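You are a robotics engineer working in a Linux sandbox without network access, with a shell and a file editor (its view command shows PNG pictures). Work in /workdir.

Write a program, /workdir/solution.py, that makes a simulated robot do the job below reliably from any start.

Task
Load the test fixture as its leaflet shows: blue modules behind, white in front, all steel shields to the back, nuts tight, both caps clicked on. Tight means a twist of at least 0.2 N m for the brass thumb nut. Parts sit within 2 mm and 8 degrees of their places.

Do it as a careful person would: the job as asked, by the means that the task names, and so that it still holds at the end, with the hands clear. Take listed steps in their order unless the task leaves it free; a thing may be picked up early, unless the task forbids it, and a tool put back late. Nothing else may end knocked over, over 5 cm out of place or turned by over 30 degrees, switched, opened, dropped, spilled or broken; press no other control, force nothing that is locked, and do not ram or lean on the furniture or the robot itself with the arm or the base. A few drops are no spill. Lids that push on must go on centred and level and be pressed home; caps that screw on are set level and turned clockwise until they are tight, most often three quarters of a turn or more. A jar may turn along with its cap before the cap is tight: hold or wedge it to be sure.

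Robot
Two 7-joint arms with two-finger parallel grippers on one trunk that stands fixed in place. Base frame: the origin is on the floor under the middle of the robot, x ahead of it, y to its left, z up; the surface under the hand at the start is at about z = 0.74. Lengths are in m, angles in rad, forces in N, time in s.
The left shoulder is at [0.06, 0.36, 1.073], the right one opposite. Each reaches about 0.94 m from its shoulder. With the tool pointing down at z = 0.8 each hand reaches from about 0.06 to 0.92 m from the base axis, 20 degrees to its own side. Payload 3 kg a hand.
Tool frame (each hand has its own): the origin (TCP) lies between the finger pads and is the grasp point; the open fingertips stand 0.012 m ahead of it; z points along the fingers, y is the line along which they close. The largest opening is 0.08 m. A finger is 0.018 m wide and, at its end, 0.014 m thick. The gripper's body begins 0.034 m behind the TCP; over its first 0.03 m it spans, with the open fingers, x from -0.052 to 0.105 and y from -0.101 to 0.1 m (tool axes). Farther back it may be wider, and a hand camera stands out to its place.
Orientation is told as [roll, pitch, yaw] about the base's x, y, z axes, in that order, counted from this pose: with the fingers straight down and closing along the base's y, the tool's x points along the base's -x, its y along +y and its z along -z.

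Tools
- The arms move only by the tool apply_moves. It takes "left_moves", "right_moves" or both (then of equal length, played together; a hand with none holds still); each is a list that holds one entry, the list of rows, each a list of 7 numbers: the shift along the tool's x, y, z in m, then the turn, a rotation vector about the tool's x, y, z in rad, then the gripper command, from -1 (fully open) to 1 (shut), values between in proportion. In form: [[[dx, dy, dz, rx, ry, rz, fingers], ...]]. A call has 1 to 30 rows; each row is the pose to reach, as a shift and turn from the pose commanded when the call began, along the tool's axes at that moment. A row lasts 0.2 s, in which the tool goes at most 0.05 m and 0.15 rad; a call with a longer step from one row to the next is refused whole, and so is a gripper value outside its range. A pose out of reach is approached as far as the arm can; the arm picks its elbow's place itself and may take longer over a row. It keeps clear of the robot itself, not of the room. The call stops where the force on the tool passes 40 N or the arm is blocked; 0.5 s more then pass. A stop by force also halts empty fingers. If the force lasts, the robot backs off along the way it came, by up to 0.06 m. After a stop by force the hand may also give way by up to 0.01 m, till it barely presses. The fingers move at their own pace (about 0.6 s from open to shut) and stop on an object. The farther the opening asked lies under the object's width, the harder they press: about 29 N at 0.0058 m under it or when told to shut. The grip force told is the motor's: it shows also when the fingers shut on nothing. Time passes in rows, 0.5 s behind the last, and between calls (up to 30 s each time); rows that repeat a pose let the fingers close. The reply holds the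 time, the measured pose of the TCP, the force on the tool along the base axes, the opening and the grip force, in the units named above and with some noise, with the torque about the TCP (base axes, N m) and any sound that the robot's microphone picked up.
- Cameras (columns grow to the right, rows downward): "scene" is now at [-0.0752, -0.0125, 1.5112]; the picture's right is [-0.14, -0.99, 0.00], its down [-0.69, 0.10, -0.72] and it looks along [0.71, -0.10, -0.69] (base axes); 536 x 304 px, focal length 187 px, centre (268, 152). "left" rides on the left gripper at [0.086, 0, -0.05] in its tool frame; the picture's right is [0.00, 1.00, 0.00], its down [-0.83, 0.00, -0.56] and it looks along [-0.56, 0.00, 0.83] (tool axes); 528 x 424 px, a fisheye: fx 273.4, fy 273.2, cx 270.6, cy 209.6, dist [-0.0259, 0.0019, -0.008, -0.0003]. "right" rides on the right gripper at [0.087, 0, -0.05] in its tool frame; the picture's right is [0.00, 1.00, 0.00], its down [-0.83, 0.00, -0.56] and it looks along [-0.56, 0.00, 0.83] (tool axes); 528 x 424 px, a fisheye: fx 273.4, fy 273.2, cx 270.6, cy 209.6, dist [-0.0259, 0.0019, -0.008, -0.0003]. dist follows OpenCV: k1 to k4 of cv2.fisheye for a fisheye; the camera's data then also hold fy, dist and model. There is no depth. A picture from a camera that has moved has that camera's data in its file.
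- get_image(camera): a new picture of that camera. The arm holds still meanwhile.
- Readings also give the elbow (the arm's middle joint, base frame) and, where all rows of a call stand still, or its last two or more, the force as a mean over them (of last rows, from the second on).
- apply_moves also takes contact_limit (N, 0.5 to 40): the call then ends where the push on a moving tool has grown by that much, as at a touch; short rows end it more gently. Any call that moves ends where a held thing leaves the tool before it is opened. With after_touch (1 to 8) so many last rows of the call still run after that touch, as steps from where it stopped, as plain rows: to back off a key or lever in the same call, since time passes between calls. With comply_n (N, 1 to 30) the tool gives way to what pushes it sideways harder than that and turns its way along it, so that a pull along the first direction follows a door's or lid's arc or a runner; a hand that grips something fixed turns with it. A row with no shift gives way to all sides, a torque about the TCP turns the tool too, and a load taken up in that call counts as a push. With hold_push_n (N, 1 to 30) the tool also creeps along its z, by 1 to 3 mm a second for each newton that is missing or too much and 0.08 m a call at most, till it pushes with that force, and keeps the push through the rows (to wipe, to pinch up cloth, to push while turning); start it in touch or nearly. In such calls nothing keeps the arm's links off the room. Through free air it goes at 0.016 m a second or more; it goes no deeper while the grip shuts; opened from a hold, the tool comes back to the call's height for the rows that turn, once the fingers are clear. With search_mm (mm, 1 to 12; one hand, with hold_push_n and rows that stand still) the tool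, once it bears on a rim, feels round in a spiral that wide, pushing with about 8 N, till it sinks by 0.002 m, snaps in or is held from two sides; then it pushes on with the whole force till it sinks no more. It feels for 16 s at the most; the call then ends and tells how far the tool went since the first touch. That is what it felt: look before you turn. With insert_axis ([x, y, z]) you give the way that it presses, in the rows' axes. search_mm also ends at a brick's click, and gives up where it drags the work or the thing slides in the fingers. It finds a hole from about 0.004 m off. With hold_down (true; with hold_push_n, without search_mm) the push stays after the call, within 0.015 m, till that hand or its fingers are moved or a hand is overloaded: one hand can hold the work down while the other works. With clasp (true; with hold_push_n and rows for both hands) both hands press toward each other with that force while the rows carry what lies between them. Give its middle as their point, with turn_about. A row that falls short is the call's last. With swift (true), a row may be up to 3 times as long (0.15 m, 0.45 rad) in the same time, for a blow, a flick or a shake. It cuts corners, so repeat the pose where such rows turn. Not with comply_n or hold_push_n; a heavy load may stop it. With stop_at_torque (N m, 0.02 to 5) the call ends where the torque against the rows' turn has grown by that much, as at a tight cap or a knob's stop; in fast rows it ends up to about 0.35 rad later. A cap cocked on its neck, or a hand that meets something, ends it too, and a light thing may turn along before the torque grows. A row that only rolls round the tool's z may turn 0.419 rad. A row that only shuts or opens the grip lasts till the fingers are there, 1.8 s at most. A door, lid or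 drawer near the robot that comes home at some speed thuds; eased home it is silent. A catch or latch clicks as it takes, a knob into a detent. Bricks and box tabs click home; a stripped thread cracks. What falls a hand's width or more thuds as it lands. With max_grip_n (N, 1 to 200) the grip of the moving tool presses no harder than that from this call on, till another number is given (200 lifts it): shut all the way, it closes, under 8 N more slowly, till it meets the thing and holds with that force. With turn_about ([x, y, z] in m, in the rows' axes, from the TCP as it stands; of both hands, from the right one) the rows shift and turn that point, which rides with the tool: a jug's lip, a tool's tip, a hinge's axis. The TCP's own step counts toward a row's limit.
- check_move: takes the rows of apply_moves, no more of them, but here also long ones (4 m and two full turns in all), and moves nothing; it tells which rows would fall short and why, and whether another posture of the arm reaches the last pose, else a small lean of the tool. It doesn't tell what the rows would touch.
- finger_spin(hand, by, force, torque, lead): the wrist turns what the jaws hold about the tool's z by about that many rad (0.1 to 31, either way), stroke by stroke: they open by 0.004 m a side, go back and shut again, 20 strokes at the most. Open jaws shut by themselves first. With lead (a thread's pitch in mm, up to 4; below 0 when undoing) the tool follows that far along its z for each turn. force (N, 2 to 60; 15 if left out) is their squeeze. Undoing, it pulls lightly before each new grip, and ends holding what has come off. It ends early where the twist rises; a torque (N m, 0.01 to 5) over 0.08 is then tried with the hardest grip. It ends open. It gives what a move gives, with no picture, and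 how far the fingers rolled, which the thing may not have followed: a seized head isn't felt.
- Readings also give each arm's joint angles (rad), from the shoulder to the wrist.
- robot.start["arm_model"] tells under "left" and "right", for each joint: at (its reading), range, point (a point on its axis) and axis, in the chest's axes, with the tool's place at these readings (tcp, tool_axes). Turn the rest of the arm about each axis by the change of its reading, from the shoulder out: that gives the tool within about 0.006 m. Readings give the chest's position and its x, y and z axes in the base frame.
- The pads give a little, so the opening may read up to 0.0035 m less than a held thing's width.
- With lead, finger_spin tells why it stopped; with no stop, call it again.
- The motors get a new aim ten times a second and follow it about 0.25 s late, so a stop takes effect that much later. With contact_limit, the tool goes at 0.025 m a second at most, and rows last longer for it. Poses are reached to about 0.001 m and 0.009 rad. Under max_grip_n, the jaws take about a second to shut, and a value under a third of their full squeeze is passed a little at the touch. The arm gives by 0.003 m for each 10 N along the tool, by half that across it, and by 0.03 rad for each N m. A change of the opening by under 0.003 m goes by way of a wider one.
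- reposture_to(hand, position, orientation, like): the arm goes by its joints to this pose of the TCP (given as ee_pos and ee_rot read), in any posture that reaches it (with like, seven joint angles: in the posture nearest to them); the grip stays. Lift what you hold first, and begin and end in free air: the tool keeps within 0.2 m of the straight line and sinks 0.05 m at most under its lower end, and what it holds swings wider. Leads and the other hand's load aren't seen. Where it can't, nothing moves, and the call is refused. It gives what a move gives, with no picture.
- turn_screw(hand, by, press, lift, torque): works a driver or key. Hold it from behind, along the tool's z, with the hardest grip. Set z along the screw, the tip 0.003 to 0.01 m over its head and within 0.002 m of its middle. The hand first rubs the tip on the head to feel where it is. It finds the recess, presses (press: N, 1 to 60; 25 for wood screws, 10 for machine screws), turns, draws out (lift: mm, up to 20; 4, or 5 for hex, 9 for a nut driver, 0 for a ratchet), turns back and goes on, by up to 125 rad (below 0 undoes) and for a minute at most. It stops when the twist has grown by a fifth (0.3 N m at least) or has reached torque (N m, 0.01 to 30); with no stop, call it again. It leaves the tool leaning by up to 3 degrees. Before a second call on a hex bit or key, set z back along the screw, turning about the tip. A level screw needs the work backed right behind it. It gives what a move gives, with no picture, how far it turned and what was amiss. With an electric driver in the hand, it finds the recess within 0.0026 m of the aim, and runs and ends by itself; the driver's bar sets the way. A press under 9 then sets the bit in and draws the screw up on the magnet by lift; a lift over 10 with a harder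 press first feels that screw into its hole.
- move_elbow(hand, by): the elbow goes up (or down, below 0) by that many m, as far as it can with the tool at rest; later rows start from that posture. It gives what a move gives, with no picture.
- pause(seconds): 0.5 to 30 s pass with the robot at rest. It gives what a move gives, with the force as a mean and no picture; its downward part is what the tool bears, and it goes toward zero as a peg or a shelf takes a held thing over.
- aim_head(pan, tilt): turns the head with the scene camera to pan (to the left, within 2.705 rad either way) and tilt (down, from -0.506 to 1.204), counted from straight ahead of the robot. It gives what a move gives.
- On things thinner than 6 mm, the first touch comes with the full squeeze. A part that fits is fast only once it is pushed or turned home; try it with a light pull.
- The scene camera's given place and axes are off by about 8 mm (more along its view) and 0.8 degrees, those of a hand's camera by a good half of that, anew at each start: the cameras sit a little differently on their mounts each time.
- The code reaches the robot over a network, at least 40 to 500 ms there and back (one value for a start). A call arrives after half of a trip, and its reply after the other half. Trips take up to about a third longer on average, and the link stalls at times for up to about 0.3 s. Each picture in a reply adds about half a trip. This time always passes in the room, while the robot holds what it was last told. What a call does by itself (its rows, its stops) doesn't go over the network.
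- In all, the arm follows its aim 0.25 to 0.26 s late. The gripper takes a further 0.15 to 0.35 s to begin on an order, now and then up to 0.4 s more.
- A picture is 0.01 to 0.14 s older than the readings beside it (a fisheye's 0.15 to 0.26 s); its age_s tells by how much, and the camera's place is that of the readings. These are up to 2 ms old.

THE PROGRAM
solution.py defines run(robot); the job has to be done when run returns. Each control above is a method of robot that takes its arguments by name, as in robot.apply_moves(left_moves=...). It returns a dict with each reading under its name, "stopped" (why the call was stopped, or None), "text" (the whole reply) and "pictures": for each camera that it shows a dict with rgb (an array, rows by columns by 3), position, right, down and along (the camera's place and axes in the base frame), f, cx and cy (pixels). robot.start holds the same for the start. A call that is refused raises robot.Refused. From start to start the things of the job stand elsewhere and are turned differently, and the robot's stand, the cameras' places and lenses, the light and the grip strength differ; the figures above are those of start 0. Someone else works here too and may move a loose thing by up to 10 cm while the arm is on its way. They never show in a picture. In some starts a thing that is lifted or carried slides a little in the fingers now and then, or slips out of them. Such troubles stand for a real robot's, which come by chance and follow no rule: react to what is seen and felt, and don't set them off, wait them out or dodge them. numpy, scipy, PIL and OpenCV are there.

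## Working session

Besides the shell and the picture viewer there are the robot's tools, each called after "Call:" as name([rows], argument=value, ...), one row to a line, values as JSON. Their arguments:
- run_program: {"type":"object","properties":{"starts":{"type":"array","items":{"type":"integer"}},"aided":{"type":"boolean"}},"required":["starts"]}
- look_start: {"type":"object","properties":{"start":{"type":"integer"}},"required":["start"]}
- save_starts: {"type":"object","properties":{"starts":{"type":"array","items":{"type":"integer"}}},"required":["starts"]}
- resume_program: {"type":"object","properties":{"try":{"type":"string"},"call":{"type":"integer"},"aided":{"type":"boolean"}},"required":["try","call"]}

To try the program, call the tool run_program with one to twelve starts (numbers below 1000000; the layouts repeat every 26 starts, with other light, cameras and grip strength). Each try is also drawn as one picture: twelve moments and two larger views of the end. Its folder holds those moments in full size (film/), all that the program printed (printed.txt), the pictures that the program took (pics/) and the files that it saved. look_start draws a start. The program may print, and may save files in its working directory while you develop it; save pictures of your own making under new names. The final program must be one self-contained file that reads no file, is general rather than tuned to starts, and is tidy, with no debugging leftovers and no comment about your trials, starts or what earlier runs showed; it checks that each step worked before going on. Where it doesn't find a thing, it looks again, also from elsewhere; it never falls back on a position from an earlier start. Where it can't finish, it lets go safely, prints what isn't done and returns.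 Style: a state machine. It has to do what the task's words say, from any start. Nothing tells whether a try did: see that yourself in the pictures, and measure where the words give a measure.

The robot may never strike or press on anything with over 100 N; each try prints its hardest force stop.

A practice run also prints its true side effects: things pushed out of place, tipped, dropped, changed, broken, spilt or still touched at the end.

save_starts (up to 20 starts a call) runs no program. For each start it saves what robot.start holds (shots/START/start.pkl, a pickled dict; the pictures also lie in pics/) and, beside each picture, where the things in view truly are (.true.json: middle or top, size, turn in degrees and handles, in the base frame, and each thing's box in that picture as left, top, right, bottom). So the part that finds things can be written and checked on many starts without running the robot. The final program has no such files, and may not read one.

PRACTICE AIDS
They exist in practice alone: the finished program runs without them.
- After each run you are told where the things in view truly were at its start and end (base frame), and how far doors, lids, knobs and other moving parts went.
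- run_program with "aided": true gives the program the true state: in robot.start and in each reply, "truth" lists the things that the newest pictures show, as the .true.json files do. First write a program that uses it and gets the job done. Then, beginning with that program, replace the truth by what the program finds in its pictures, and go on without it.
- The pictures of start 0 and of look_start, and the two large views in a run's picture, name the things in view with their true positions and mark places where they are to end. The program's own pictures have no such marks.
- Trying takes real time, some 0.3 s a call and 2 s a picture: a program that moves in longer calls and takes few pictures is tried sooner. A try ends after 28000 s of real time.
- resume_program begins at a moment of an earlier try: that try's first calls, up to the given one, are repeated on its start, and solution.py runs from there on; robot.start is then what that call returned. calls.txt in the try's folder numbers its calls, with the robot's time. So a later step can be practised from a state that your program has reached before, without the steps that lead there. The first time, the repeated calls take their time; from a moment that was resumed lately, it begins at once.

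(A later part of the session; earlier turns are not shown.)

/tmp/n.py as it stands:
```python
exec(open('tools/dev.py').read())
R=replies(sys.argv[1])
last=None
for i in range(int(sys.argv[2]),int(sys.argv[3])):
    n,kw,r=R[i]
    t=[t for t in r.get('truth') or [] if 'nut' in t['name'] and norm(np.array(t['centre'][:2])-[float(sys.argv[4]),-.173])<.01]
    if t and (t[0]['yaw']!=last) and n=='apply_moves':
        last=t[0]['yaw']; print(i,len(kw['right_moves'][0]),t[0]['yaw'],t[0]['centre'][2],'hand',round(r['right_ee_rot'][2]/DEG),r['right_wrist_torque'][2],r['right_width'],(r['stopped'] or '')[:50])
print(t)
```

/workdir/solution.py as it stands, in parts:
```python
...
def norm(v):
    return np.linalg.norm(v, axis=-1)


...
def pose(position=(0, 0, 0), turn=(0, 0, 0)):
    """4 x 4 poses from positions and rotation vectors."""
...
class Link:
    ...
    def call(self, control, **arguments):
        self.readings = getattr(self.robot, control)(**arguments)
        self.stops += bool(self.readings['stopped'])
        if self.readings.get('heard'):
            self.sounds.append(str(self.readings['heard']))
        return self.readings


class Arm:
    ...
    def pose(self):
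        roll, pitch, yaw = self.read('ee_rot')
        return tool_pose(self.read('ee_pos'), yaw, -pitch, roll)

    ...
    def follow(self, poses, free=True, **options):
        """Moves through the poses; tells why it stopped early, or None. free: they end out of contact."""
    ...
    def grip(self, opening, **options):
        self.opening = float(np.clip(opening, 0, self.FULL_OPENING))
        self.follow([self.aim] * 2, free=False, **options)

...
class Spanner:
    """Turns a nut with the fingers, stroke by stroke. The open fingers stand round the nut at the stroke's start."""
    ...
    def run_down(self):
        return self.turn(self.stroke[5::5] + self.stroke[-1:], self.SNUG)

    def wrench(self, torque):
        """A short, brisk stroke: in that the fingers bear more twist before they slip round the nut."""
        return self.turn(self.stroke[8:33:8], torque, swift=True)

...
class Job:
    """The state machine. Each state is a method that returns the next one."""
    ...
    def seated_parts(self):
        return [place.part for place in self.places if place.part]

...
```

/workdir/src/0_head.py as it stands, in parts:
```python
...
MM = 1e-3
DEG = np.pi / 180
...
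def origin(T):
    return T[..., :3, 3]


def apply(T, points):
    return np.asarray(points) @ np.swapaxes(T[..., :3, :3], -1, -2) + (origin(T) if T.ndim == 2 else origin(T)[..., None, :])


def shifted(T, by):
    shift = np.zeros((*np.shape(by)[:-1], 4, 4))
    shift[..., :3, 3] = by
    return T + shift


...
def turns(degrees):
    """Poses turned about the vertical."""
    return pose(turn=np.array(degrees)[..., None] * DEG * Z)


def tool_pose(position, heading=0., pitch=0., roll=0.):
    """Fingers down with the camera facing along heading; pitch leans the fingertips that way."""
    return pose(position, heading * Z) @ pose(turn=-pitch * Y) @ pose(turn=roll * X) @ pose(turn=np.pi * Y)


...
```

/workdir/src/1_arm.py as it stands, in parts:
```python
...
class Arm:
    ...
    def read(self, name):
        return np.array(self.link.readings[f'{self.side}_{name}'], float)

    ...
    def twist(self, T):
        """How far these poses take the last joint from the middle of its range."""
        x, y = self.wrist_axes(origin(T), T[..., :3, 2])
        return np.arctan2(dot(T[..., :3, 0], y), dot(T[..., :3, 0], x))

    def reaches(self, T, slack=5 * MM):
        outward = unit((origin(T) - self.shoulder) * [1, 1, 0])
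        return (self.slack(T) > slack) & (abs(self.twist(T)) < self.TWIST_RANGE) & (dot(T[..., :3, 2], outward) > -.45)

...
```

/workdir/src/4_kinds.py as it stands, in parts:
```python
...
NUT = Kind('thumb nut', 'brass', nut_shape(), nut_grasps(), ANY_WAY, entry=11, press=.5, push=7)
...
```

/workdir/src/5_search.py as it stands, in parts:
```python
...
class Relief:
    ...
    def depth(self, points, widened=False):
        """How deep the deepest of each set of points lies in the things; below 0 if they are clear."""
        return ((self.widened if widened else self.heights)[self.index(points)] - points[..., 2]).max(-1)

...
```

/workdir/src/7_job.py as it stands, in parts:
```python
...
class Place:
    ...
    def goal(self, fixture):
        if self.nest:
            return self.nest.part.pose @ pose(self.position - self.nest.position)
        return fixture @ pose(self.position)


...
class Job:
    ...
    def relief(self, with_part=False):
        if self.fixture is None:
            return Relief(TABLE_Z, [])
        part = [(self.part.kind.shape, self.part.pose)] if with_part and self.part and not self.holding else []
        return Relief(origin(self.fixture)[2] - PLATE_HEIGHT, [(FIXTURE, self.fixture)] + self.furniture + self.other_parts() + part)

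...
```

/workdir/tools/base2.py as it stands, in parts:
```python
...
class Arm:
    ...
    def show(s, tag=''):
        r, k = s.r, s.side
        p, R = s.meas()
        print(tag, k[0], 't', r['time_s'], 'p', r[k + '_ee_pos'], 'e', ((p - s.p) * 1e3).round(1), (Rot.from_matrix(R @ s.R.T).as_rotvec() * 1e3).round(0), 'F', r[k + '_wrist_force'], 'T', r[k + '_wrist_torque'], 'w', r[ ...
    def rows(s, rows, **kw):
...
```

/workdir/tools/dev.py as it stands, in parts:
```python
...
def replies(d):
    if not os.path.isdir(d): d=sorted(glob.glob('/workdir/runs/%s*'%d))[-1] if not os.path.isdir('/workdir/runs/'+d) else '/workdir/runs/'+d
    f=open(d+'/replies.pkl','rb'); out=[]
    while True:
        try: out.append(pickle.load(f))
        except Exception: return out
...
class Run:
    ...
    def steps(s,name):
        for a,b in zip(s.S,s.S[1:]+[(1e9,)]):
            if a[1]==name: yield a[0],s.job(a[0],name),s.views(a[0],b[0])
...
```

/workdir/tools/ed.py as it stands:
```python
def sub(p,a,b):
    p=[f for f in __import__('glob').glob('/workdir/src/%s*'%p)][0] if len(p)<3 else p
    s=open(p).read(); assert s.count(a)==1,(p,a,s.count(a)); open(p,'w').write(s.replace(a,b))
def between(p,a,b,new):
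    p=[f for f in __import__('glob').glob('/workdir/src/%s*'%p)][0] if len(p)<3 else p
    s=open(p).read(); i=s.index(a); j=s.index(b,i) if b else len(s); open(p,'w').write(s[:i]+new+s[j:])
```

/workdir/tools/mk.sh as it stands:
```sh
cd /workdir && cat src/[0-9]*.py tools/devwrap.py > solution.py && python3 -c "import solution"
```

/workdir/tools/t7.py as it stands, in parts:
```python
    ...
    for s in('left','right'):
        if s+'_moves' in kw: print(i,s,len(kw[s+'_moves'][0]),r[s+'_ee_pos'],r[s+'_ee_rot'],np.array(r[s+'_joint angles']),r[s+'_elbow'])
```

```bash
cd /workdir && cat tools/n.py; cat src/1_arm.py; cat tools/devwrap.py; cat tools/dev.py
```

```text
exec(open('/workdir/tools/dev.py').read())
for d in sys.argv[1:]:
    R=replies(d); rb=Dummy(); rb.start=R[0][2]; link=Link(rb); A={s:Arm(link,s) for s in('left','right')}; last=None
    for i,(nm,kw,r) in enumerate(R):
        if nm!='apply_moves': continue
        s='left' if 'left_moves' in kw else 'right'; a=A[s]; t0=a.read('wrist_torque')[2]; T0=a.pose; link.readings=r
        if 'stop_at_torque' in kw and ('swift' in kw or r['stopped']):
            key=tuple((origin(a.pose)[:2]>[.81,-.05]).tolist())
            if key!=last: print('\n',d,s,key,'pitch %.0f g %.0f:'%(180-tilt_of(a.pose)/DEG,a.read('grip_force')),end=' '); last=key
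            t=[t for t in r.get('truth') or [] if 'nut' in t['name'] and norm(np.array(t['centre'])-origin(a.pose))<.02]
            print('%s%s%.0f/%.0f%s'%({.11:'r',.21:'w'}.get(kw['stop_at_torque'],'W'),'!'*bool(r['stopped']),100*a.read('wrist_torque')[2],norm(a.force[:2]),'@%.0f'%t[0]['yaw'] if t else ''),end=' ')

# ------------------------------------------------------------------------------------------- the arms

class Link:
    """Calls the robot and keeps its newest readings and all that it heard."""

    def __init__(self, robot):
        self.robot = robot
        self.readings = robot.start
        self.sounds = []
        self.stops = 0

    def call(self, control, **arguments):
        self.readings = getattr(self.robot, control)(**arguments)
        self.stops += bool(self.readings['stopped'])
        if self.readings.get('heard'):
            self.sounds.append(str(self.readings['heard']))
        return self.readings


class Arm:
    ARM_LENGTH, HAND_LENGTH, WRIST_OFFSET = .7194, .207, .088
    TWIST_RANGE = 150 * DEG
    FULL_OPENING = .08
    FELL_SHORT = 'it fell short'
    SCATTER = np.diag([.7 * MM] * 3 + [.0035] * 3) ** 2       # of the poses reached about those commanded
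    CAMERA, GAZE = np.array([.087, 0, -.05]), np.array([-.563, 0, .826])

    def __init__(self, link, side):
        self.link, self.side = link, side
        self.sign = 1 if side == 'left' else -1
        self.shoulder = np.array([.06, .36 * self.sign, 1.073])
        self.home = tool_pose([.7, .6 * self.sign, .98])     # well out, as the shoulder may flip over nearer in
        self.mount = np.eye(4)                # the camera's true pose, counted from its stated one
        self.balance = np.ones(3)             # colour gains that even out the camera's cast
        self.opening = self.FULL_OPENING
        self.aim = self.pose                  # the commanded pose, from which rows count, as reckoned
        self.doubt, self.stops = self.SCATTER, 0

    def read(self, name):
        return np.array(self.link.readings[f'{self.side}_{name}'], float)

    @property
    def pose(self):
        roll, pitch, yaw = self.read('ee_rot')
        return tool_pose(self.read('ee_pos'), yaw, -pitch, roll)

    @property
    def width(self):
        return float(self.read('width'))

    @property
    def force(self):
        return self.read('mean force' if f'{self.side}_mean force' in self.link.readings else 'wrist_force')

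    def slack(self, T):
        """How much farther than these poses the arm could stretch."""
        z = T[..., :3, 2]
        wrist = origin(T) - self.HAND_LENGTH * z - self.shoulder
        along = dot(wrist, z)
        return self.ARM_LENGTH - np.hypot(along, norm(wrist - along[..., None] * z) - self.WRIST_OFFSET)

    def wrist_axes(self, position, z):
        """The tool's x and y with the last joint in the middle of its range."""
        forearm = unit((position - self.HAND_LENGTH * z - self.shoulder) * [1, 1, 0]) - .3 * Z
        x = unit(dot(forearm, z)[..., None] * z - forearm)
        x = unit(x + self.sign * np.cross(z, x))
        return x, np.cross(z, x)

    def twist(self, T):
        """How far these poses take the last joint from the middle of its range."""
        x, y = self.wrist_axes(origin(T), T[..., :3, 2])
        return np.arctan2(dot(T[..., :3, 0], y), dot(T[..., :3, 0], x))

    def reaches(self, T, slack=5 * MM):
        outward = unit((origin(T) - self.shoulder) * [1, 1, 0])
        return (self.slack(T) > slack) & (abs(self.twist(T)) < self.TWIST_RANGE) & (dot(T[..., :3, 2], outward) > -.45)

    def way(self, start, goal, step=.04):
        """Poses on the straight line to the goal, the wrist turning the way round that its joint allows."""
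        twists = self.twist(start), self.twist(goal)
        lean = np.arccos(np.clip(start[:3, 2] @ goal[:3, 2], -1, 1))
        count = max(norm(origin(goal) - origin(start)) / step, (abs(twists[1] - twists[0]) + 1.3 * lean) / .1)
        poses = []
        for t in np.linspace(0, 1, int(count) + 2)[1:]:
            T = (1 - t) * start + t * goal
            z, twist = unit(T[:3, 2]), (1 - t) * twists[0] + t * twists[1]
            x, y = self.wrist_axes(origin(T), z)
            x = x * np.cos(twist) + y * np.sin(twist)
            T[:3, :3] = np.stack([x, np.cross(z, x), z], 1)
            poses.append(T)
        return poses

    def follow(self, poses, free=True, **options):
        """Moves through the poses; tells why it stopped early, or None. free: they end out of contact."""
        if self.stops != self.link.stops:
            self.doubt = self.doubt + self.SCATTER
        steps = [self.aim]
        for T in poses:
            last, motion = steps[-1], motion_between(steps[-1], T)
            count = int(max(norm(motion[:3]) / .047, norm(motion[3:]) / .142) / (3 if 'swift' in options else 1)) + 1
            steps += [nudged(last, motion * (i + 1) / count) for i in range(count)]
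        for first in range(1, len(steps), 30):
            batch = steps[first:first + 30]
            fingers = 1 - 2 * self.opening / self.FULL_OPENING
            rows = [[*motion_between(np.eye(4), inv(self.aim) @ T).tolist(), fingers] for T in batch]
            stopped = self.link.call('apply_moves', **{f'{self.side}_moves': [rows]}, **options)['stopped']
            self.reckon(batch[-1], stopped)
            if stopped:
                return stopped
        return self.take_bearings() if free else None

    def reckon(self, goal, stopped):
        """Keeps track of the commanded pose and its covariance. A stop may reset the command of either hand."""
        lever = np.eye(6)
        lever[:3, 3:] = np.cross(origin(goal) - origin(self.aim), np.eye(3))
        self.aim, self.doubt = goal, lever @ self.doubt @ lever.T + .003 * self.SCATTER
        if stopped and "row's line" in stopped:
            self.aim = shifted(goal, origin(self.pose) - origin(goal))
            self.doubt[:3, :3] += np.eye(3) * MM ** 2
        elif stopped:
            self.aim, self.doubt = self.pose, self.SCATTER
        self.stops = self.link.stops

    def take_bearings(self):
        """Corrects the reckoned command by the pose reached in free air; tells if that is far off."""
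        error, spread = motion_between(self.aim, self.pose), self.doubt + self.SCATTER
        if error @ inv(spread) @ error > 10 ** 2:
            self.aim, self.doubt = self.pose, 4 * self.SCATTER
            return self.FELL_SHORT
        gain = self.doubt @ inv(spread)
        self.aim, self.doubt = nudged(self.aim, gain @ error), self.doubt - gain @ self.doubt
        return None

    def move(self, goal, step=.04, rest=0, **options):
        return self.follow(self.way(self.aim, goal, step) + [goal] * rest, **options)

    def unwind(self):
        """Goes home by the joints, if it can, into the posture with the elbow on top. It has to be high in free air."""
        swing = -float(heading_of(origin(self.home) - self.shoulder))
        with contextlib.suppress(self.link.robot.Refused):
            reply = self.link.call('reposture_to', hand=self.side, position=origin(self.home).tolist(),
                                   orientation=[0., 0., 0.], like=[swing, .5, 0., 1.6, 0., 1., swing])
            self.aim, self.doubt = self.pose if reply['stopped'] else self.home, self.SCATTER

    def grip(self, opening, **options):
        self.opening = float(np.clip(opening, 0, self.FULL_OPENING))
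        self.follow([self.aim] * 2, free=False, **options)

    def viewpoint(self, target, distance, heading=0., pitch=0., roll=0.):
        """The tool pose from which the camera looks straight at the target."""
        T = tool_pose(target, heading, pitch, roll)
        return shifted(T, -T[:3, :3] @ (self.CAMERA + distance * self.GAZE))

    def picture(self):
        return View(self.link.robot.get_image(camera=self.side)['pictures'][self.side], self)



# ---- development wrapper
import pickle as _pk, sys as _sys, time as _time, traceback as _tb
np.set_printoptions(precision=1, suppress=True, linewidth=200)
class _Rec:
    def __init__(s, robot):
        s._r = robot; s.Refused = robot.Refused; s._f = open('replies.pkl', 'wb'); s.n = 0; s.truth = None
        s.start = robot.start if 'left_ee_pos' in robot.start else robot.pause(seconds=.5)
        _pk.dump(('start', {}, dict(s.start)), s._f); s.last = s.start
    def __getattr__(s, name):
        def f(**kw):
            r = getattr(s._r, name)(**kw); s.n += 1; s.last = r
            if name == 'get_image': s.truth = r.get('truth')
            if (r.get('stopped') and 'torque g' not in r['stopped']) or r.get('heard'): print('      #%d' % s.n, (r.get('stopped') or '')[:44], r.get('heard') or '', *[r.get(k[:-5] + 'wrist_force') for k in kw if k.endswith('moves')])
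            _pk.dump((name, kw, {k: v for k, v in r.items() if k != 'text'}), s._f); s._f.flush(); return r
        return f
_K = dict(NEST=NEST, CONTACT=CONTACT, BLUE=BLUE, WHITE=WHITE, NUT=NUT, RED=RED, YELLOW=YELLOW); _N = {id(v): k for k, v in _K.items()}
def _dump(j):
    ix = lambda p: j.parts.index(p) if p in j.parts else None
    return dict(fixture=j.fixture, fur=[(s is LEAFLET, T) for s, T in j.furniture], parts=[(_N[id(p.kind)], p.pose) for p in j.parts], part=ix(j.part), flags=dict(reviewed=j.reviewed, calibrated=j.calibrated, holding=j.holding),
                places=[{k: (ix(v) if k == 'part' else v) for k, v in p.__dict__.items() if k not in ('kind', 'nest', 'tried')} for p in j.places], place=j.places.index(j.place), arms=[(a.side, a.mount, a.balance, a.opening, a.aim) for a in j.arms],
                carry=j.carry and {k: (v.side if k == 'arm' else v) for k, v in j.carry.__dict__.items()})
def _load(j, d, inset):
    j.fixture = d['fixture']; j.furniture = [(LEAFLET if l else TRAY, T) for l, T in d['fur']]; j.parts = [Part(_K[k], T) for k, T in d['parts']]; get = lambda i: None if i is None else j.parts[i]; j.part = get(d['part'])
    for p, q in zip(j.places, d['places']): p.__dict__.update(q); p.part = get(p.part)
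    j.place = j.places[d['place']]; A = {a.side: a for a in j.arms}; j.arms = [A[a[0]] for a in d['arms']]; j.inset = inset; j.__dict__.update(d['flags'])
    for a, q in zip(j.arms, d['arms']): a.mount, a.balance, a.opening, a.aim = q[1:]
    if d['carry']: j.carry = Carry.__new__(Carry); j.carry.__dict__.update(d['carry']); j.carry.arm = A[j.carry.arm]
def _true(kind, T):
    c = apply(T, kind.middle); L = [t for t in REC.truth or [] if all(w in t['name'] for w in kind.name.split()) and norm(np.array(t['centre']) - c) < .03]
    return 'at %s yaw %.1f tilt %.1f' % (c * 1e3, heading_of(T[:3, 0]) / DEG, tilt_of(T) / DEG) + ''.join(' TRUE%s y%.0f t%.0f' % ((np.array(t['centre']) - c) * 1e3, t['yaw'] + 90, t['tilt']) for t in L)
def _wrap(name):
    f = getattr(Job, name)
    def g(j):
        n = REC.n; part = j.part; t = _time.process_time(); fr = []
        try: _SF.write(_pk.dumps((n, name, _dump(j)))); _SF.flush()
        except Exception as e: print('  dump failed', e)
        def tr(frame, ev, arg): fr.append(frame); _sys.settrace(None)
        try:
            _sys.settrace(tr); return f(j)
        finally:
            L = fr[0].f_locals
            o = ['%s=%.2f' % (k, L[k] * m) for k, m in (('match', 1), ('pixels_off', 1), ('slid', 1), ('short', 1e3), ('beside', 1e3), ('over', 1e3)) if k in L and np.ndim(L[k]) == 0 and name != 'survey']
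            if name in ('insert', 'check') and L.get('_'): o.append('TRIES %d' % (L['_'] + 1))
            if name == 'tick_off': print(j.place.name, 'done')
            if name == 'fasten': o.append(str(j.place.fast))
            if name in ('inspect', 'check') and part: o.append(_true(part.kind, part.pose))
            if name in ('align', 'check_grasp'): o.append(_true(part.kind, j.arm.pose @ inv(j.carry.grasp)))
            if name == 'pick': o.append('w %.1f g %.0f' % (j.arm.width * 1e3, j.arm.read('grip_force')))
            if name == 'calibrate': o.append('%s %.1f' % (origin(j.fixture) * 1e3, heading_of(j.fixture[:3, 0]) * 1e3))
            if name == 'survey': o.append(' '.join(_N[id(p.kind)][:2] + ('!' if tilt_of(p.pose) > .01 else '') for p in j.parts if p not in j.seated_parts()) + ' fur %d' % len(j.furniture)); np.save('inset.npy', j.inset.astype(np.float16))
            if name == 'plan' and j.carry:
                c = j.carry; G = c.grasp; o.append('%s %s head %.0f z %s at %s -> %s %.0f' % (c.arm.side, 'final' if c.final else 'via', heading_of((part.pose @ G)[:3, 1]) / DEG - 90, np.arcsin(G[:2, 2]) / DEG, origin(G) * 1e3, origin(c.target)[:2] * 1e3, heading_of(c.target[:3, 0]) / DEG))
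            if o: print('  #%d-%d t%.0f c%.0f %s' % (n, REC.n, j.link.readings['time_s'], _time.process_time() - t, name), *o)
    setattr(Job, name, g)
_run = run
def run(robot):
    global REC, _SF
    for _n in 'begin locate calibrate survey choose inspect plan pick transport set_down check_grasp align insert check fasten recover review tick_off'.split():
        if hasattr(Job, _n): _wrap(_n)
    _t, _u = Spanner.tighten, Spanner.turn
    def turn(s, poses, torque, **kw):
        r = _u(s, poses, torque, **kw); t = [t for t in REC.last.get('truth') or [] if 'nut' in t['name'] and norm(np.array(t['centre']) - origin(s.stroke[0])) < .02]
        s.log.append('%s%s%s' % ({.11: 'r', .21: 'w'}.get(torque, 'W'), '!' * r, '%.0f' % t[0]['yaw'] if t else '')); return r
    def tighten(s):
        s.log = []
        try: return _t(s)
        finally: print('    tighten', s.arm.side, len(s.stroke) * 3, 'turns %.1f' % s.turns, *[x for x in s.log if x[0] != 'r' or '!' in x])
    Spanner.tighten, Spanner.turn = tighten, turn
    REC = _Rec(robot); _SF = open('states.pkl', 'wb'); out = _sys.stdout; _sys.stdout = open('log.txt', 'w', buffering=1)
    try: _run(REC)
    except Exception: print(_tb.format_exc())
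    finally: print('cpu', round(_time.process_time()), 'calls', REC.n); _sys.stdout = out
import glob,pickle,sys,os,time
for _f in sorted(glob.glob('/workdir/src/[0-9]*.py')): exec(compile(open(_f).read(),_f,'exec'))
np.set_printoptions(precision=2,suppress=True,linewidth=200)
def replies(d):
    if not os.path.isdir(d): d=sorted(glob.glob('/workdir/runs/%s*'%d))[-1] if not os.path.isdir('/workdir/runs/'+d) else '/workdir/runs/'+d
    f=open(d+'/replies.pkl','rb'); out=[]
    while True:
        try: out.append(pickle.load(f))
        except Exception: return out
class Dummy: pass
def views_of(d):
    R=replies(d); rb=Dummy(); rb.start=R[0][2]; link=Link(rb); arms={s:Arm(link,s) for s in('left','right')}; V=[]
    for i,(n,kw,r) in enumerate(R):
        if n=='get_image':
            v=View(r['pictures'][kw['camera']],arms[kw['camera']]); v.truth=r.get('truth'); v.n=i; v.raw=r['pictures'][kw['camera']]['rgb']; V.append(v)
        elif n!='check_move': link.readings=r
    return V,arms
def save(f,ims,cols):
    ims=[np.clip(i,0,255).astype(np.uint8) for i in ims]; ims=[np.dstack([i]*3) if i.ndim==2 else i for i in ims]
    H=max(i.shape[0] for i in ims); W=max(i.shape[1] for i in ims)
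    ims=[cv2.copyMakeBorder(np.ascontiguousarray(i),0,H-i.shape[0]+2,0,W-i.shape[1]+2,0) for i in ims]
    while len(ims)%cols: ims.append(ims[0]*0)
    cv2.imwrite(f,np.vstack([np.hstack(ims[i:i+cols]) for i in range(0,len(ims),cols)])[...,::-1])
def crop(v,centre,half=50,sc=3,pts=(),text='',halfy=None):
    halfy=halfy or half; c=v.project(np.asarray(centre)); M=np.array([[-sc,0,sc*(half+c[0])],[0,-sc,sc*(halfy+c[1])]],float)
    im=cv2.warpAffine(np.asarray(v.raw),M,(int(2*half*sc),int(2*halfy*sc)),flags=cv2.INTER_CUBIC); im=(255*(im/255.)**.75).astype(np.uint8)
    for P,col in zip(pts,[(255,0,255),(0,255,255),(255,255,0),(255,0,0)]*9):
        for u in v.project(P)@M[:,:2].T+M[:,2]: cv2.circle(im,(int(round(u[0])),int(round(u[1]))),1,col,-1)
    cv2.putText(im,text,(3,12),0,.42,(255,255,0)); return im
exec(open('/workdir/tools/devwrap.py').read().split('def _wrap')[0]); np.set_printoptions(precision=2)
def states(d):
    f=open(sorted(glob.glob('/workdir/runs/%s*'%d))[0]+'/states.pkl','rb'); out=[]
    while True:
        try: out.append(pickle.load(f))
        except Exception: return out
class Run:
    def __init__(s,d):
        s.dir=sorted(glob.glob('/workdir/runs/%s*'%d))[0]; s.V,s.A=views_of(s.dir); s.S=states(d)
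        for side,mount,bal,*_ in s.S[-1][2]['arms']: s.A[side].mount,s.A[side].balance=mount,bal
        s.F=s.S[-1][2]['fixture']
    def views(s,a,b): return [v for v in s.V if a<v.n<=b]
    def job(s,n,name=None):
        st=[x for x in s.S if x[0]==n and name in (None,x[1])][-1]; rb=Dummy(); rb.start=s.A['left'].link.readings; j=Job(rb); j.arms=list(s.A.values()); _load(j,st[2],np.load(s.dir+'/inset.npy').astype(float)); return j
    def steps(s,name):
        for a,b in zip(s.S,s.S[1:]+[(1e9,)]):
            if a[1]==name: yield a[0],s.job(a[0],name),s.views(a[0],b[0])
def overlay(kind,T,v,c=None,h=None,text='',size=130):
    c=apply(T,kind.middle) if c is None else c; h=(h or 7)/norm(v.eye-c); e=Edges(kind.shape,T,v,3); return crop(v,c,h,size/h,[apply(T,e.points)],halfy=h*.75,text=text)
```

```bash
cd /workdir && cat > /tmp/a.py <<'E'
exec(open('/workdir/tools/dev.py').read())
r=Run('033_start51')
for n,j,v in r.steps('fasten'):
    if j.part.kind is not NUT: continue
    seat=origin(j.place.goal(j.fixture)); relief=j.relief(); print(n,j.place.name,seat)
    for arm in j.arms:
      o=[]
      for pitch in np.array([0,4,6,8,10,11,12,13,14,16,18,20,23])*DEG:
        tool = tool_pose(-5 * MM * np.tan(pitch) * X, 0., pitch)
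        tool = shifted(tool, (4 * MM - apply(tool, FINGERS)[:, 2].min()) * Z)
        poses = shifted(turns(arm.twist(shifted(tool, seat)) / DEG + np.arange(140, -141, -3)) @ tool, seat)
        runs, count = ndimage.label(arm.reaches(poses) & (relief.depth(apply(poses, PALM), True) < -5 * MM))
        o.append('%.0f:%s'%(pitch/DEG,[int(3*(runs==k).sum()) for k in range(1,count+1)]))
      print(arm.side,*o)
for d in ('033_start51','033_start44'):
  R=replies(d); t=0; k=0
  for i,(nm,kw,rr) in enumerate(R):
    if nm=='apply_moves' and 'swift' in kw:
        s='left' if 'left_moves' in kw else 'right'; k+=1
        if k%6==1 or s=='right': print(d,i,s,'dt %.2f'%(rr['time_s']-t),len(kw[s+'_moves'][0]),np.array(rr[s+'_joint angles'])-np.array(R[i-1][2][s+'_joint angles']),'w %.1f'%(1e3*rr[s+'_width']),np.array(rr[s+'_wrist_force']),(rr['stopped'] or '')[:20])
    t=rr.get('time_s',t)
E
python3 /tmp/a.py; grep -n "def nut_shape" -A12 src/3_shape.py
```

```text
132 back left thumb nut [0.85 0.07 0.78]
left 0:[] 4:[] 6:[] 8:[] 10:[] 11:[] 12:[] 13:[30] 14:[48] 16:[72] 18:[87] 20:[96] 23:[105]
right 0:[] 4:[] 6:[] 8:[] 10:[] 11:[] 12:[] 13:[] 14:[] 16:[] 18:[] 20:[] 23:[]
295 back left thumb nut [0.85 0.07 0.78]
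left 0:[] 4:[] 6:[] 8:[] 10:[] 11:[] 12:[] 13:[30] 14:[48] 16:[72] 18:[87] 20:[96] 23:[105]
right 0:[] 4:[] 6:[] 8:[] 10:[] 11:[] 12:[] 13:[] 14:[] 16:[] 18:[] 20:[] 23:[]
506 back right thumb nut [ 0.85 -0.17  0.78]
right 0:[] 4:[60] 6:[111] 8:[129] 10:[135] 11:[141] 12:[144] 13:[144] 14:[144] 16:[150] 18:[153] 20:[153] 23:[156]
left 0:[] 4:[] 6:[] 8:[] 10:[] 11:[] 12:[] 13:[] 14:[] 16:[] 18:[] 20:[] 23:[]
033_start51 224 left dt 2.10 4 [-0.55  0.01  0.95  0.12 -0.33 -0.09 -1.87] w 25.4 [4.7 0.5 0.5] 
033_start51 272 left dt 1.50 4 [-0.45  0.03  0.74  0.1  -0.09 -0.08 -1.93] w 25.5 [ 1.5 -0.4  0.4] 
033_start51 335 left dt 2.30 4 [-0.45  0.04  0.74  0.09 -0.08 -0.07 -1.93] w 25.0 [-2.4  2.  -2.6] 
033_start51 387 left dt 1.20 4 [-0.14 -0.14  0.18  0.29 -0.06 -0.32 -0.57] w 25.4 [ 1.  -0.6  0.1] stopped in row 3 (le
033_start51 447 left dt 2.40 4 [-0.45  0.03  0.74  0.11 -0.1  -0.09 -1.93] w 24.7 [-1.5  3.8  0.2] 
033_start51 570 right dt 1.30 4 [ 0.13 -0.22 -0.31  0.39  0.21 -0.41  0.8 ] w 24.3 [-0.4  4.6  0.6] stopped in row 3 (ri
033_start51 574 right dt 1.80 4 [ 0.49 -0.16 -0.77  0.38  0.45 -0.38  1.64] w 25.1 [-5.2 -1.4 -0.3] 
033_start51 578 right dt 2.30 4 [ 0.5  -0.08 -0.74  0.37  0.45 -0.34  1.61] w 25.2 [-5.4 -3.2  0. ] 
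033_start51 582 right dt 1.50 4 [ 0.41 -0.1  -0.51  0.42  0.21 -0.39  1.67] w 25.1 [ 0.2 -1.1  0.1] 
033_start51 586 right dt 2.50 4 [ 0.41 -0.08 -0.5   0.39  0.2  -0.36  1.68] w 25.0 [ 0.4 -2.5 -0.3] 
033_start51 590 right dt 1.50 4 [ 0.41 -0.07 -0.49  0.39  0.2  -0.36  1.67] w 24.8 [-2.9 -0.2  0.7] 
033_start51 594 right dt 1.50 4 [ 0.4  -0.07 -0.47  0.4   0.18 -0.36  1.67] w 24.8 [-1.  -3.6 -0.4] 
033_start44 227 left dt 1.60 4 [-0.48 -0.02  0.83  0.12 -0.18 -0.11 -1.92] w 25.0 [0.9 1.5 0.6] 
033_start44 263 left dt 2.30 4 [-0.45  0.04  0.75  0.1  -0.11 -0.08 -1.93] w 25.4 [-0.9  2.8  0.5] 
033_start44 366 right dt 1.30 4 [ 0.06 -0.19 -0.25  0.33  0.2  -0.33  0.52] w 24.4 [-2.6 -0.1  0.5] stopped in row 2 (ri
033_start44 370 right dt 1.50 4 [ 0.57 -0.16 -0.95  0.42  0.67 -0.39  1.57] w 25.5 [-4.1  2.   0.2] 
033_start44 374 right dt 1.60 4 [ 0.47 -0.07 -0.65  0.38  0.36 -0.34  1.65] w 25.4 [0.  1.6 0.1] 
033_start44 378 right dt 3.20 4 [ 0.4  -0.08 -0.47  0.41  0.18 -0.39  1.68] w 25.3 [7.5 0.1 0.5] 
033_start44 382 right dt 1.90 4 [ 0.41 -0.07 -0.51  0.39  0.22 -0.36  1.68] w 25.4 [-1.4 -3.  -0.2] 
033_start44 386 right dt 1.60 4 [ 0.4  -0.07 -0.48  0.39  0.2  -0.36  1.68] w 25.5 [-1.5 -1.2  1.3] 
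033_start44 390 right dt 2.00 4 [ 0.41 -0.08 -0.49  0.42  0.21 -0.38  1.66] w 25.6 [-0.3 -1.7 -0.4] 
114:def nut_shape():
115-    shape = Shape(2.5).prism(circle(12.6), 5, 15, 'brass').prism(circle(6), 0, 5, 'brass')
116-    shape.mark(circle(3.1), 15).mark(circle(3.1), 0, -Z)
117-    return shape.spot('brass', [(*p, 15) for p in circle(9)]).spot('brass', [(*p, 5) for p in circle(10)], -Z)
118-
119-
120-def cap_shape(colour):
121-    shape = Shape(2.5).prism(circle(9), 0, 22.2, colour).mark(circle(5), 0, -Z)
122-    return shape.spot(colour, [(*p, 22) for p in circle(6)]).spot(colour, [(*p, 0) for p in circle(6.9)], -Z)
123-
124-
125-def nest_shape():
126-    shape = Shape(7).prism(rectangle(-17, 17, -110, 110), 0, 7.1)
```

```bash
cd /workdir && cat > tools/nutexp.py <<'E'

# ---- practice: one nut, probed
_steps = leaflet_steps
def leaflet_steps():
    keep = ['back nest bar', 'back contact bar', 'back left thumb nut']
    return [p for p in _steps() if p.name in keep]
_choose, _run2 = Job.choose, run
def choose(j):
    j.reviewed = True; r = _choose(j)
    if j.place.kind is NUT and not j.place.part and not j.place.attempts:
        j.part = max([p for p in j.parts if p.kind is NUT and p not in j.seated_parts()], key=lambda p: p.pose[1, 3])
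    return r
Job.choose = choose
def _yaw(s):
    t = [t for t in REC.last.get('truth') or [] if 'nut' in t['name'] and norm(np.array(t['centre']) - origin(s.stroke[0])) < .02]
    return t[0]['yaw'] if t else np.nan
def probe(s):
    a = s.arm; base = np.mean([a.link.call('pause', seconds=.5) and a.read('wrist_torque')[2] for _ in range(5)]); a.grip(0); o = []
    for T in s.stroke[:21]:
        a.follow([T, T], free=False); q = [a.read('wrist_torque')[2]]; a.link.call('pause', seconds=.5); q.append(a.read('wrist_torque')[2])
        o.append('%.0f,%.0f/%.1f@%.1f' % (*(100 * (np.array(q) - base)), a.width * 1e3, _yaw(s)))
    print('PROBE base %.2f' % base, *o); a.grip(s.OPENING); a.follow(s.stroke[20::-5] + s.stroke[:1] * 3)
def tighten(s):
    while s.turns < 10 and not (s.run_down() and s.turns > 3): pass
    print('first', _yaw(s)); probe(s)
    for dz in (0, 0, -2):
        s.stroke = [shifted(T, dz * MM * Z) for T in s.stroke]; s.arm.follow(s.stroke[:1] * 3); o = []
        for _ in range(6): r = s.wrench(.42); o.append('%s%.1f' % ('!' * r, _yaw(s)))
        print('W dz', dz, *o); probe(s)
    return True
Spanner.tighten = tighten
E
sh tools/mk.sh && cat tools/nutexp.py >> solution.py && python3 -c "import ast;ast.parse(open('solution.py').read())"
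```

```text
(no output)
```

Call:
run_program(starts=[51,44], aided=true)

```text
start 51: the program ran to its end; ended at 992 s after 539 calls; force stops 1, the hardest at 40 N; side effects: none; picture: runs/034_start51/film.png
truly, at the start (base frame, m): nest bar middle [0.934, -0.379, 0.749], turned -105.0 degrees; contact bar middle [0.731, -0.376, 0.746], turned -92.0 degrees; blue sensor module middle [0.83, 0.366, 0.748], turned -78.0 degrees; blue sensor module middle [0.838, 0.326, 0.748], turned -78.0 degrees; blue sensor module middle [0.846, 0.286, 0.748], turned -78.0 degrees; blue sensor module middle [0.854, 0.246, 0.748], turned -78.0 degrees; blue sensor module middle [0.863, 0.206, 0.748], turned -78.0 degrees; nest bar middle [0.785, -0.361, 0.749], turned -89.0 degrees; contact bar middle [0.652, -0.315, 0.746], turned -83.0 degrees; white sensor module middle [0.779, 0.356, 0.748], turned 102.0 degrees; white sensor module middle [0.787, 0.316, 0.748], turned 102.0 degrees; white sensor module middle [0.795, 0.276, 0.748], turned 102.0 degrees; white sensor module middle [0.804, 0.235, 0.748], turned 102.0 degrees; white sensor module middle [0.812, 0.195, 0.748], turned 102.0 degrees; brass thumb nut middle [0.609, 0.213, 0.747], turned -76.0 degrees; brass thumb nut middle [0.669, 0.262, 0.747], turned -98.0 degrees
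truly, at the end (base frame, m): nest bar middle [0.934, -0.379, 0.749], turned -105.0 degrees; contact bar middle [0.849, -0.051, 0.777], turned -90.0 degrees; blue sensor module middle [0.83, 0.366, 0.748], turned -78.0 degrees; blue sensor module middle [0.838, 0.326, 0.748], turned -78.0 degrees; blue sensor module middle [0.846, 0.286, 0.748], turned -78.0 degrees; blue sensor module middle [0.854, 0.246, 0.748], turned -78.0 degrees; blue sensor module middle [0.863, 0.206, 0.748], turned -78.0 degrees; nest bar middle [0.85, -0.05, 0.763], turned -90.0 degrees; contact bar middle [0.652, -0.315, 0.746], turned -83.0 degrees; white sensor module middle [0.787, 0.316, 0.748], turned 102.0 degrees; white sensor module middle [0.795, 0.276, 0.748], turned 102.0 degrees; white sensor module middle [0.804, 0.235, 0.748], turned 102.0 degrees; white sensor module middle [0.812, 0.195, 0.748], turned 102.0 degrees; brass thumb nut middle [0.849, 0.071, 0.789], turned -38.0 degrees; red coding cap middle [0.671, -0.15, 0.752], turned -78.0 degrees; blue t-shirt middle [0.655, 0.754, 0.755], its own corners (two of the hem, then the upper outer ends) [[0.94, 0.835, 0.742], [0.948, 0.794, 0.755], [0.603, 0.929, 0.752], [0.598, 0.928, 0.741]], the middle of its top edge [0.499, 0.774, 0.752], 31% lying open

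start 44: the program ran to its end; ended at 951 s after 507 calls; force stops 0; side effects: none; picture: runs/034_start44/film.png
truly, at the start (base frame, m): nest bar middle [0.927, -0.4, 0.749], turned -85.0 degrees; contact bar middle [0.739, -0.334, 0.746], turned -89.0 degrees; blue sensor module middle [0.846, 0.328, 0.748], turned -98.0 degrees; blue sensor module middle [0.84, 0.288, 0.748], turned -98.0 degrees; blue sensor module middle [0.835, 0.247, 0.748], turned -98.0 degrees; blue sensor module middle [0.829, 0.207, 0.748], turned -98.0 degrees; blue sensor module middle [0.824, 0.166, 0.748], turned -98.0 degrees; nest bar middle [0.819, -0.391, 0.749], turned -88.0 degrees; contact bar middle [0.658, -0.399, 0.746], turned -84.0 degrees; white sensor module middle [0.794, 0.335, 0.748], turned 82.0 degrees; white sensor module middle [0.789, 0.295, 0.748], turned 82.0 degrees; white sensor module middle [0.783, 0.254, 0.748], turned 82.0 degrees; white sensor module middle [0.778, 0.214, 0.748], turned 82.0 degrees; white sensor module middle [0.772, 0.173, 0.748], turned 82.0 degrees; brass thumb nut middle [0.614, 0.324, 0.747], turned -92.0 degrees; brass thumb nut middle [0.632, 0.143, 0.747], turned -63.0 degrees
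truly, at the end (base frame, m): nest bar middle [0.927, -0.4, 0.749], turned -85.0 degrees; contact bar middle [0.85, -0.05, 0.777], turned -90.0 degrees; blue sensor module middle [0.846, 0.328, 0.748], turned -98.0 degrees; blue sensor module middle [0.84, 0.288, 0.748], turned -98.0 degrees; blue sensor module middle [0.835, 0.247, 0.748], turned -98.0 degrees; blue sensor module middle [0.829, 0.207, 0.748], turned -98.0 degrees; blue sensor module middle [0.824, 0.166, 0.748], turned -98.0 degrees; nest bar middle [0.849, -0.051, 0.763], turned -90.0 degrees; contact bar middle [0.658, -0.399, 0.746], turned -84.0 degrees; white sensor module middle [0.794, 0.335, 0.748], turned 82.0 degrees; white sensor module middle [0.789, 0.295, 0.748], turned 82.0 degrees; white sensor module middle [0.783, 0.254, 0.748], turned 82.0 degrees; white sensor module middle [0.778, 0.214, 0.748], turned 82.0 degrees; white sensor module middle [0.772, 0.173, 0.748], turned 82.0 degrees; brass thumb nut middle [0.849, 0.072, 0.789], turned -112.0 degrees; red coding cap middle [0.686, -0.207, 0.752], turned -122.0 degrees
```

```bash
cd /workdir; for r in 034_start51 034_start44; do grep -E "PROBE|first|W dz|limit" runs/$r/log.txt | cut -c1-520; done; grep -n -B3 -A3 "force" runs/034_start51/log.txt | cut -c1-220 | head -30;  grep -n -B2 -A2 "the force" runs/033_start51/log.txt | cut -c1-220 | head -30
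```

```text
first nan
PROBE base -0.00 -5,-11/25.1@nan -4,-11/24.8@nan -7,-11/24.8@nan -13,-13/24.3@nan 16,-3/24.1@nan 30,9/24.1@nan 22,-1/24.7@nan 9,11/25.2@nan 15,16/25.2@nan 24,6/25.3@nan 1,10/25.4@nan 15,0/25.4@nan 12,-6/25.4@nan 10,1/25.3@nan 1,0/24.9@nan -1,0/24.6@nan 3,-7/24.4@nan 35,17/24.4@nan 23,13/24.4@nan 23,7/24.9@nan 10,10/25.0@nan
W dz 0 nan nan nan nan nan nan
PROBE base 0.00 -2,2/25.4@nan 10,-4/25.4@nan 10,-0/25.4@nan 5,-3/25.1@nan -6,-5/24.9@nan -0,-7/24.7@nan -11,-13/24.5@nan 17,4/24.5@nan 16,6/24.4@nan 17,12/24.7@nan 21,24/25.2@nan 8,15/25.5@nan 14,4/25.3@nan 13,10/25.3@nan 1,12/25.3@nan 2,5/25.1@nan 3,-7/25.1@nan -8,5/24.8@nan -2,-0/24.3@nan 18,-3/24.2@nan 35,6/24.3@nan
W dz 0 nan nan nan nan nan nan
PROBE base 0.00 9,-8/25.0@nan 17,22/25.4@nan 16,2/25.4@nan 5,-2/25.4@nan 9,-9/25.1@nan 0,-9/25.3@nan 0,-11/24.7@nan -12,-7/24.4@nan 20,2/24.6@nan 33,18/24.6@nan 24,23/24.9@nan 29,22/24.8@nan 17,1/25.1@nan 19,9/25.2@nan 8,14/25.2@nan 10,8/25.2@nan 2,1/25.1@nan -8,2/25.2@nan 2,-14/24.9@nan -15,-19/24.7@nan 16,6/24.5@nan
W dz -2 nan nan nan nan nan nan
PROBE base 0.00 13,16/24.4@nan 26,24/24.7@nan 14,13/24.9@nan 19,4/24.9@nan 8,8/25.3@nan 16,-1/25.4@nan -0,-3/25.4@nan -0,-7/25.3@nan -0,-8/25.2@nan -12,-1/24.8@nan -4,-0/24.6@nan 18,-3/24.2@nan 18,-1/24.2@nan 13,14/24.8@nan 23,24/25.0@nan 13,4/25.0@nan 19,16/25.3@nan 13,2/25.4@nan 17,5/25.4@nan 11,-5/25.3@nan -10,-12/24.8@nan
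first nan
PROBE base 0.01 5,2/24.4@nan 13,14/24.4@nan 11,12/24.4@nan 22,4/24.4@nan 14,3/24.4@nan 13,10/24.9@nan 12,20/24.9@nan 7,1/25.1@nan 10,9/25.5@nan 14,-1/25.5@nan 8,6/25.5@nan 9,-2/25.5@nan -4,-4/25.1@nan -1,-11/24.9@nan -4,-17/24.5@nan -6,-3/24.2@nan 8,19/24.2@nan 11,12/24.2@nan 15,2/24.7@nan 8,11/25.3@nan 10,5/25.4@nan
W dz 0 nan nan nan nan nan nan
PROBE base -0.00 0,1/25.6@nan 8,7/25.5@nan 6,-10/25.2@nan -2,-6/25.0@nan -1,-8/24.8@nan -6,-5/24.5@nan 27,23/24.5@nan 19,18/24.6@nan 18,17/24.7@nan 19,12/25.0@nan 19,13/25.1@nan 18,1/25.4@nan 13,4/25.5@nan 2,-1/25.4@nan 5,-4/25.3@nan 8,-3/25.0@nan 4,-1/24.8@nan -8,-14/24.6@nan 11,7/24.1@nan 30,24/24.3@nan 16,20/24.7@nan
W dz 0 nan nan nan nan nan nan
PROBE base -0.01 10,5/25.5@nan 8,13/25.3@nan 17,8/25.4@nan 9,5/25.3@nan 7,-2/25.3@nan 3,1/25.1@nan -0,-10/24.7@nan -6,-18/24.4@nan 21,3/24.4@nan 25,14/24.4@nan 22,16/24.9@nan 9,11/25.2@nan 11,9/25.6@nan 9,10/25.7@nan 11,8/25.7@nan 13,10/25.6@nan 9,-5/25.3@nan -1,-1/25.1@nan -4,-10/25.0@nan -12,-15/24.2@nan 18,7/24.2@nan
W dz -2 nan nan nan nan nan nan
PROBE base -0.01 5,6/24.5@nan 33,33/24.5@nan 21,20/24.7@nan 18,10/25.0@nan 16,15/25.2@nan 18,1/25.3@nan 12,1/25.3@nan 6,13/25.3@nan 4,5/25.2@nan -0,-4/24.9@nan -2,-3/24.9@nan 4,-16/24.6@nan 14,9/24.4@nan 24,25/24.4@nan 25,14/24.9@nan 19,11/24.9@nan 20,3/25.4@nan 9,8/25.5@nan 13,9/25.5@nan 11,7/25.5@nan 2,-8/25.3@nan
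18-  #116-116 t262 c0 plan left final head -60 z [  9.8 -17.2] at [ 0.   0.  16.9] -> [848.7  71.6] 30
19-  #116-122 t277 c0 pick pixels_off=1.24 w 24.3 g 22
20-  #123-124 t282 c0 check_grasp slid=3.00 at [848.1  72.  811.5] yaw 30.0 tilt 0.2
21:      #126 stopped in row 8 (left hand): the force on t  [-0.9, 0.5, 0.2]
22:      #129 stopped in row 7 (left hand): the force on t  [0.1, -0.6, -0.5]
23:      #132 stopped in row 8 (left hand): the force on t  [0.2, -0.7, 1.1]
24:      #135 stopped in row 8 (left hand): the force on t  [0.0, -0.7, 0.0]
25:      #138 stopped in row 6 (left hand): the force on t  [-3.6, 0.1, 0.9]
26:      #140 stopped in row 4 (left hand): the force on t  [-0.6, 0.4, 0.2]
27-  #124-140 t310 c0 insert short=9.40 TRIES 6
28-back left thumb nut: the part does not go in
29:      #142 stopped in row 8 (left hand): the force on t  [-0.4, -0.3, 0.5]
30-  #144-148 t325 c1 inspect match=0.93 at [614.5  70.5 747.4] yaw 0.1 tilt 0.0
31-  #148-148 t325 c0 plan left final head -100 z [ -3.4 -19.7] at [ 0.   0.  16.9] -> [848.7  71.6] 70
32-  #148-153 t333 c0 pick pixels_off=1.07 w 24.4 g 22
33-  #154-155 t338 c0 check_grasp slid=1.00 at [848.5  73.1 811. ] yaw 70.1 tilt 0.3
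34:      #157 stopped in row 8 (left hand): the force on t  [-0.4, 0.1, 0.0]
35-  #155-159 t345 c0 insert short=0.90
36-  #159-163 t350 c1 check match=0.93 beside=0.16 over=5.32 at [848.8  71.8 793.7] yaw -0.0 tilt 0.4
37-first nan
--
40-PROBE base 0.00 -2,2/25.4@nan 10,-4/25.4@nan 10,-0/25.4@nan 5,-3/25.1@nan -6,-5/24.9@nan -0,-7/24.7@nan -11,-13/24.5@nan 17,4/24.5@nan 16,6/24.4@nan 17,12/24.7@nan 21,24/25.2@nan 8,15/25.5@nan 14,4/25.3@nan 13,10/25.3
41-W dz 0 nan nan nan nan nan nan
42-PROBE base 0.00 9,-8/25.0@nan 17,22/25.4@nan 16,2/25.4@nan 5,-2/25.4@nan 9,-9/25.1@nan 0,-9/25.3@nan 0,-11/24.7@nan -12,-7/24.4@nan 20,2/24.6@nan 33,18/24.6@nan 24,23/24.9@nan 29,22/24.8@nan 17,1/25.1@nan 19,9/25.2@na
43:      #468 stopped in row 3 (left hand): the force on t  [-0.6, 0.2, -0.4]
44-W dz -2 nan nan nan nan nan nan
45-PROBE base 0.00 13,16/24.4@nan 26,24/24.7@nan 14,13/24.9@nan 19,4/24.9@nan 8,8/25.3@nan 16,-1/25.4@nan -0,-3/25.4@nan -0,-7/25.3@nan -0,-8/25.2@nan -12,-1/24.8@nan -4,-0/24.6@nan 18,-3/24.2@nan 18,-1/24.2@nan 13,14/24
46-    tighten left 108 turns 11.2 r! W W W W W W W W W W W W W W W W W W
19-  #117-122 t282 c0 pick pixels_off=1.55 w 25.2 g 22
20-  #123-124 t286 c0 check_grasp slid=0.00 at [847.2  72.4 812.1] yaw 9.9 tilt 0.1 TRUE[ 0.8 -0.4 -0.1] y2 t0
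21:      #126 stopped in row 8 (left hand): the force on t  [0.1, -0.8, 0.1]
22-  #124-128 t293 c0 insert short=0.40
23-  #128-132 t299 c1 check match=0.89 beside=0.10 over=5.48 at [848.7  71.6 793.9] yaw 0.0 tilt 0.5 TRUE[ 0.3 -0.6  1.1] y2 t0
--
25-  #132-291 t676 c1 fasten False
26-  #291-295 t683 c1 check match=0.93 beside=0.22 over=-0.67 at [848.5  71.9 787.9] yaw 0.0 tilt 0.1 TRUE[ 0.5 -0.9  1.1] y-34 t0
27:      #387 stopped in row 3 (left hand): the force on t  [1.0, -0.6, 0.1]
28:      #395 stopped in row 3 (left hand): the force on t  [0.8, -0.6, 0.4]
29-    tighten left 108 turns 10.2 r!-124 w-124 r!-124 w-125 r!-125 w-125 r!-125 w-125 r!-125 w-126 r!-125 w-126 r!-126 w-126 r!-126 w-126 r!-126 w-127 r!-127 w-127 r!-127 w-128 r!-128 w-128 r!-128 w-128 r!-128 w-129 r!-
30-  #295-482 t1076 c1 fasten False
--
45-  #605-610 t1404 c0 pick pixels_off=0.22 w 17.5 g 22
46-  #611-612 t1408 c0 check_grasp slid=0.00 at [732.7   5.8 787.4] yaw 10.0 tilt 0.2
47:      #614 stopped in row 11 (right hand): the force on  [-0.3, -1.1, 0.9]
48-  #612-616 t1416 c0 insert short=-0.90
49-  #616-620 t1422 c1 check match=0.83 beside=0.25 over=0.24 at [732.5   4.9 766.7] yaw 0.0 tilt 0.1
```

```bash
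cd /workdir && cat > /tmp/e.py <<'E'
exec(open('/workdir/tools/ed.py').read())
sub(6,"tool = shifted(tool, (4 * MM - apply(tool, FINGERS)[:, 2].min()) * Z)","tool = shifted(tool, ((4 - 5 * np.sin(pitch)) * MM - apply(tool, FINGERS)[:, 2].min()) * Z)")
sub(6,"for _ in range(6):\n                    if self.wrench","for _ in range(8):\n                    if self.wrench")
E
python3 /tmp/e.py && sh tools/mk.sh && tail -3 solution.py; df -h /workdir | tail -1; du -sh runs
```

```text
/dev/vda        252G  6.8G   75G   9% /
5.2G	runs
Traceback (most recent call last):
  File "/tmp/e.py", line 2, in <module>
    sub(6,"tool = shifted(tool, (4 * MM - apply(tool, FINGERS)[:, 2].min()) * Z)","tool = shifted(tool, ((4 - 5 * np.sin(pitch)) * MM - apply(tool, FINGERS)[:, 2].min()) * Z)")
    ~~~^^^^^^^^^^^^^^^^^^^^^^^^^^^^^^^^^^^^^^^^^^^^^^^^^^^^^^^^^^^^^^^^^^^^^^^^^^^^^^^^^^^^^^^^^^^^^^^^^^^^^^^^^^^^^^^^^^^^^^^^^^^^^^^^^^^^^^^^^^^^^^^^^^^^^^^^^^^^^^^^^^^^^^^^^
  File "<string>", line 2, in sub
TypeError: object of type 'int' has no len()
```

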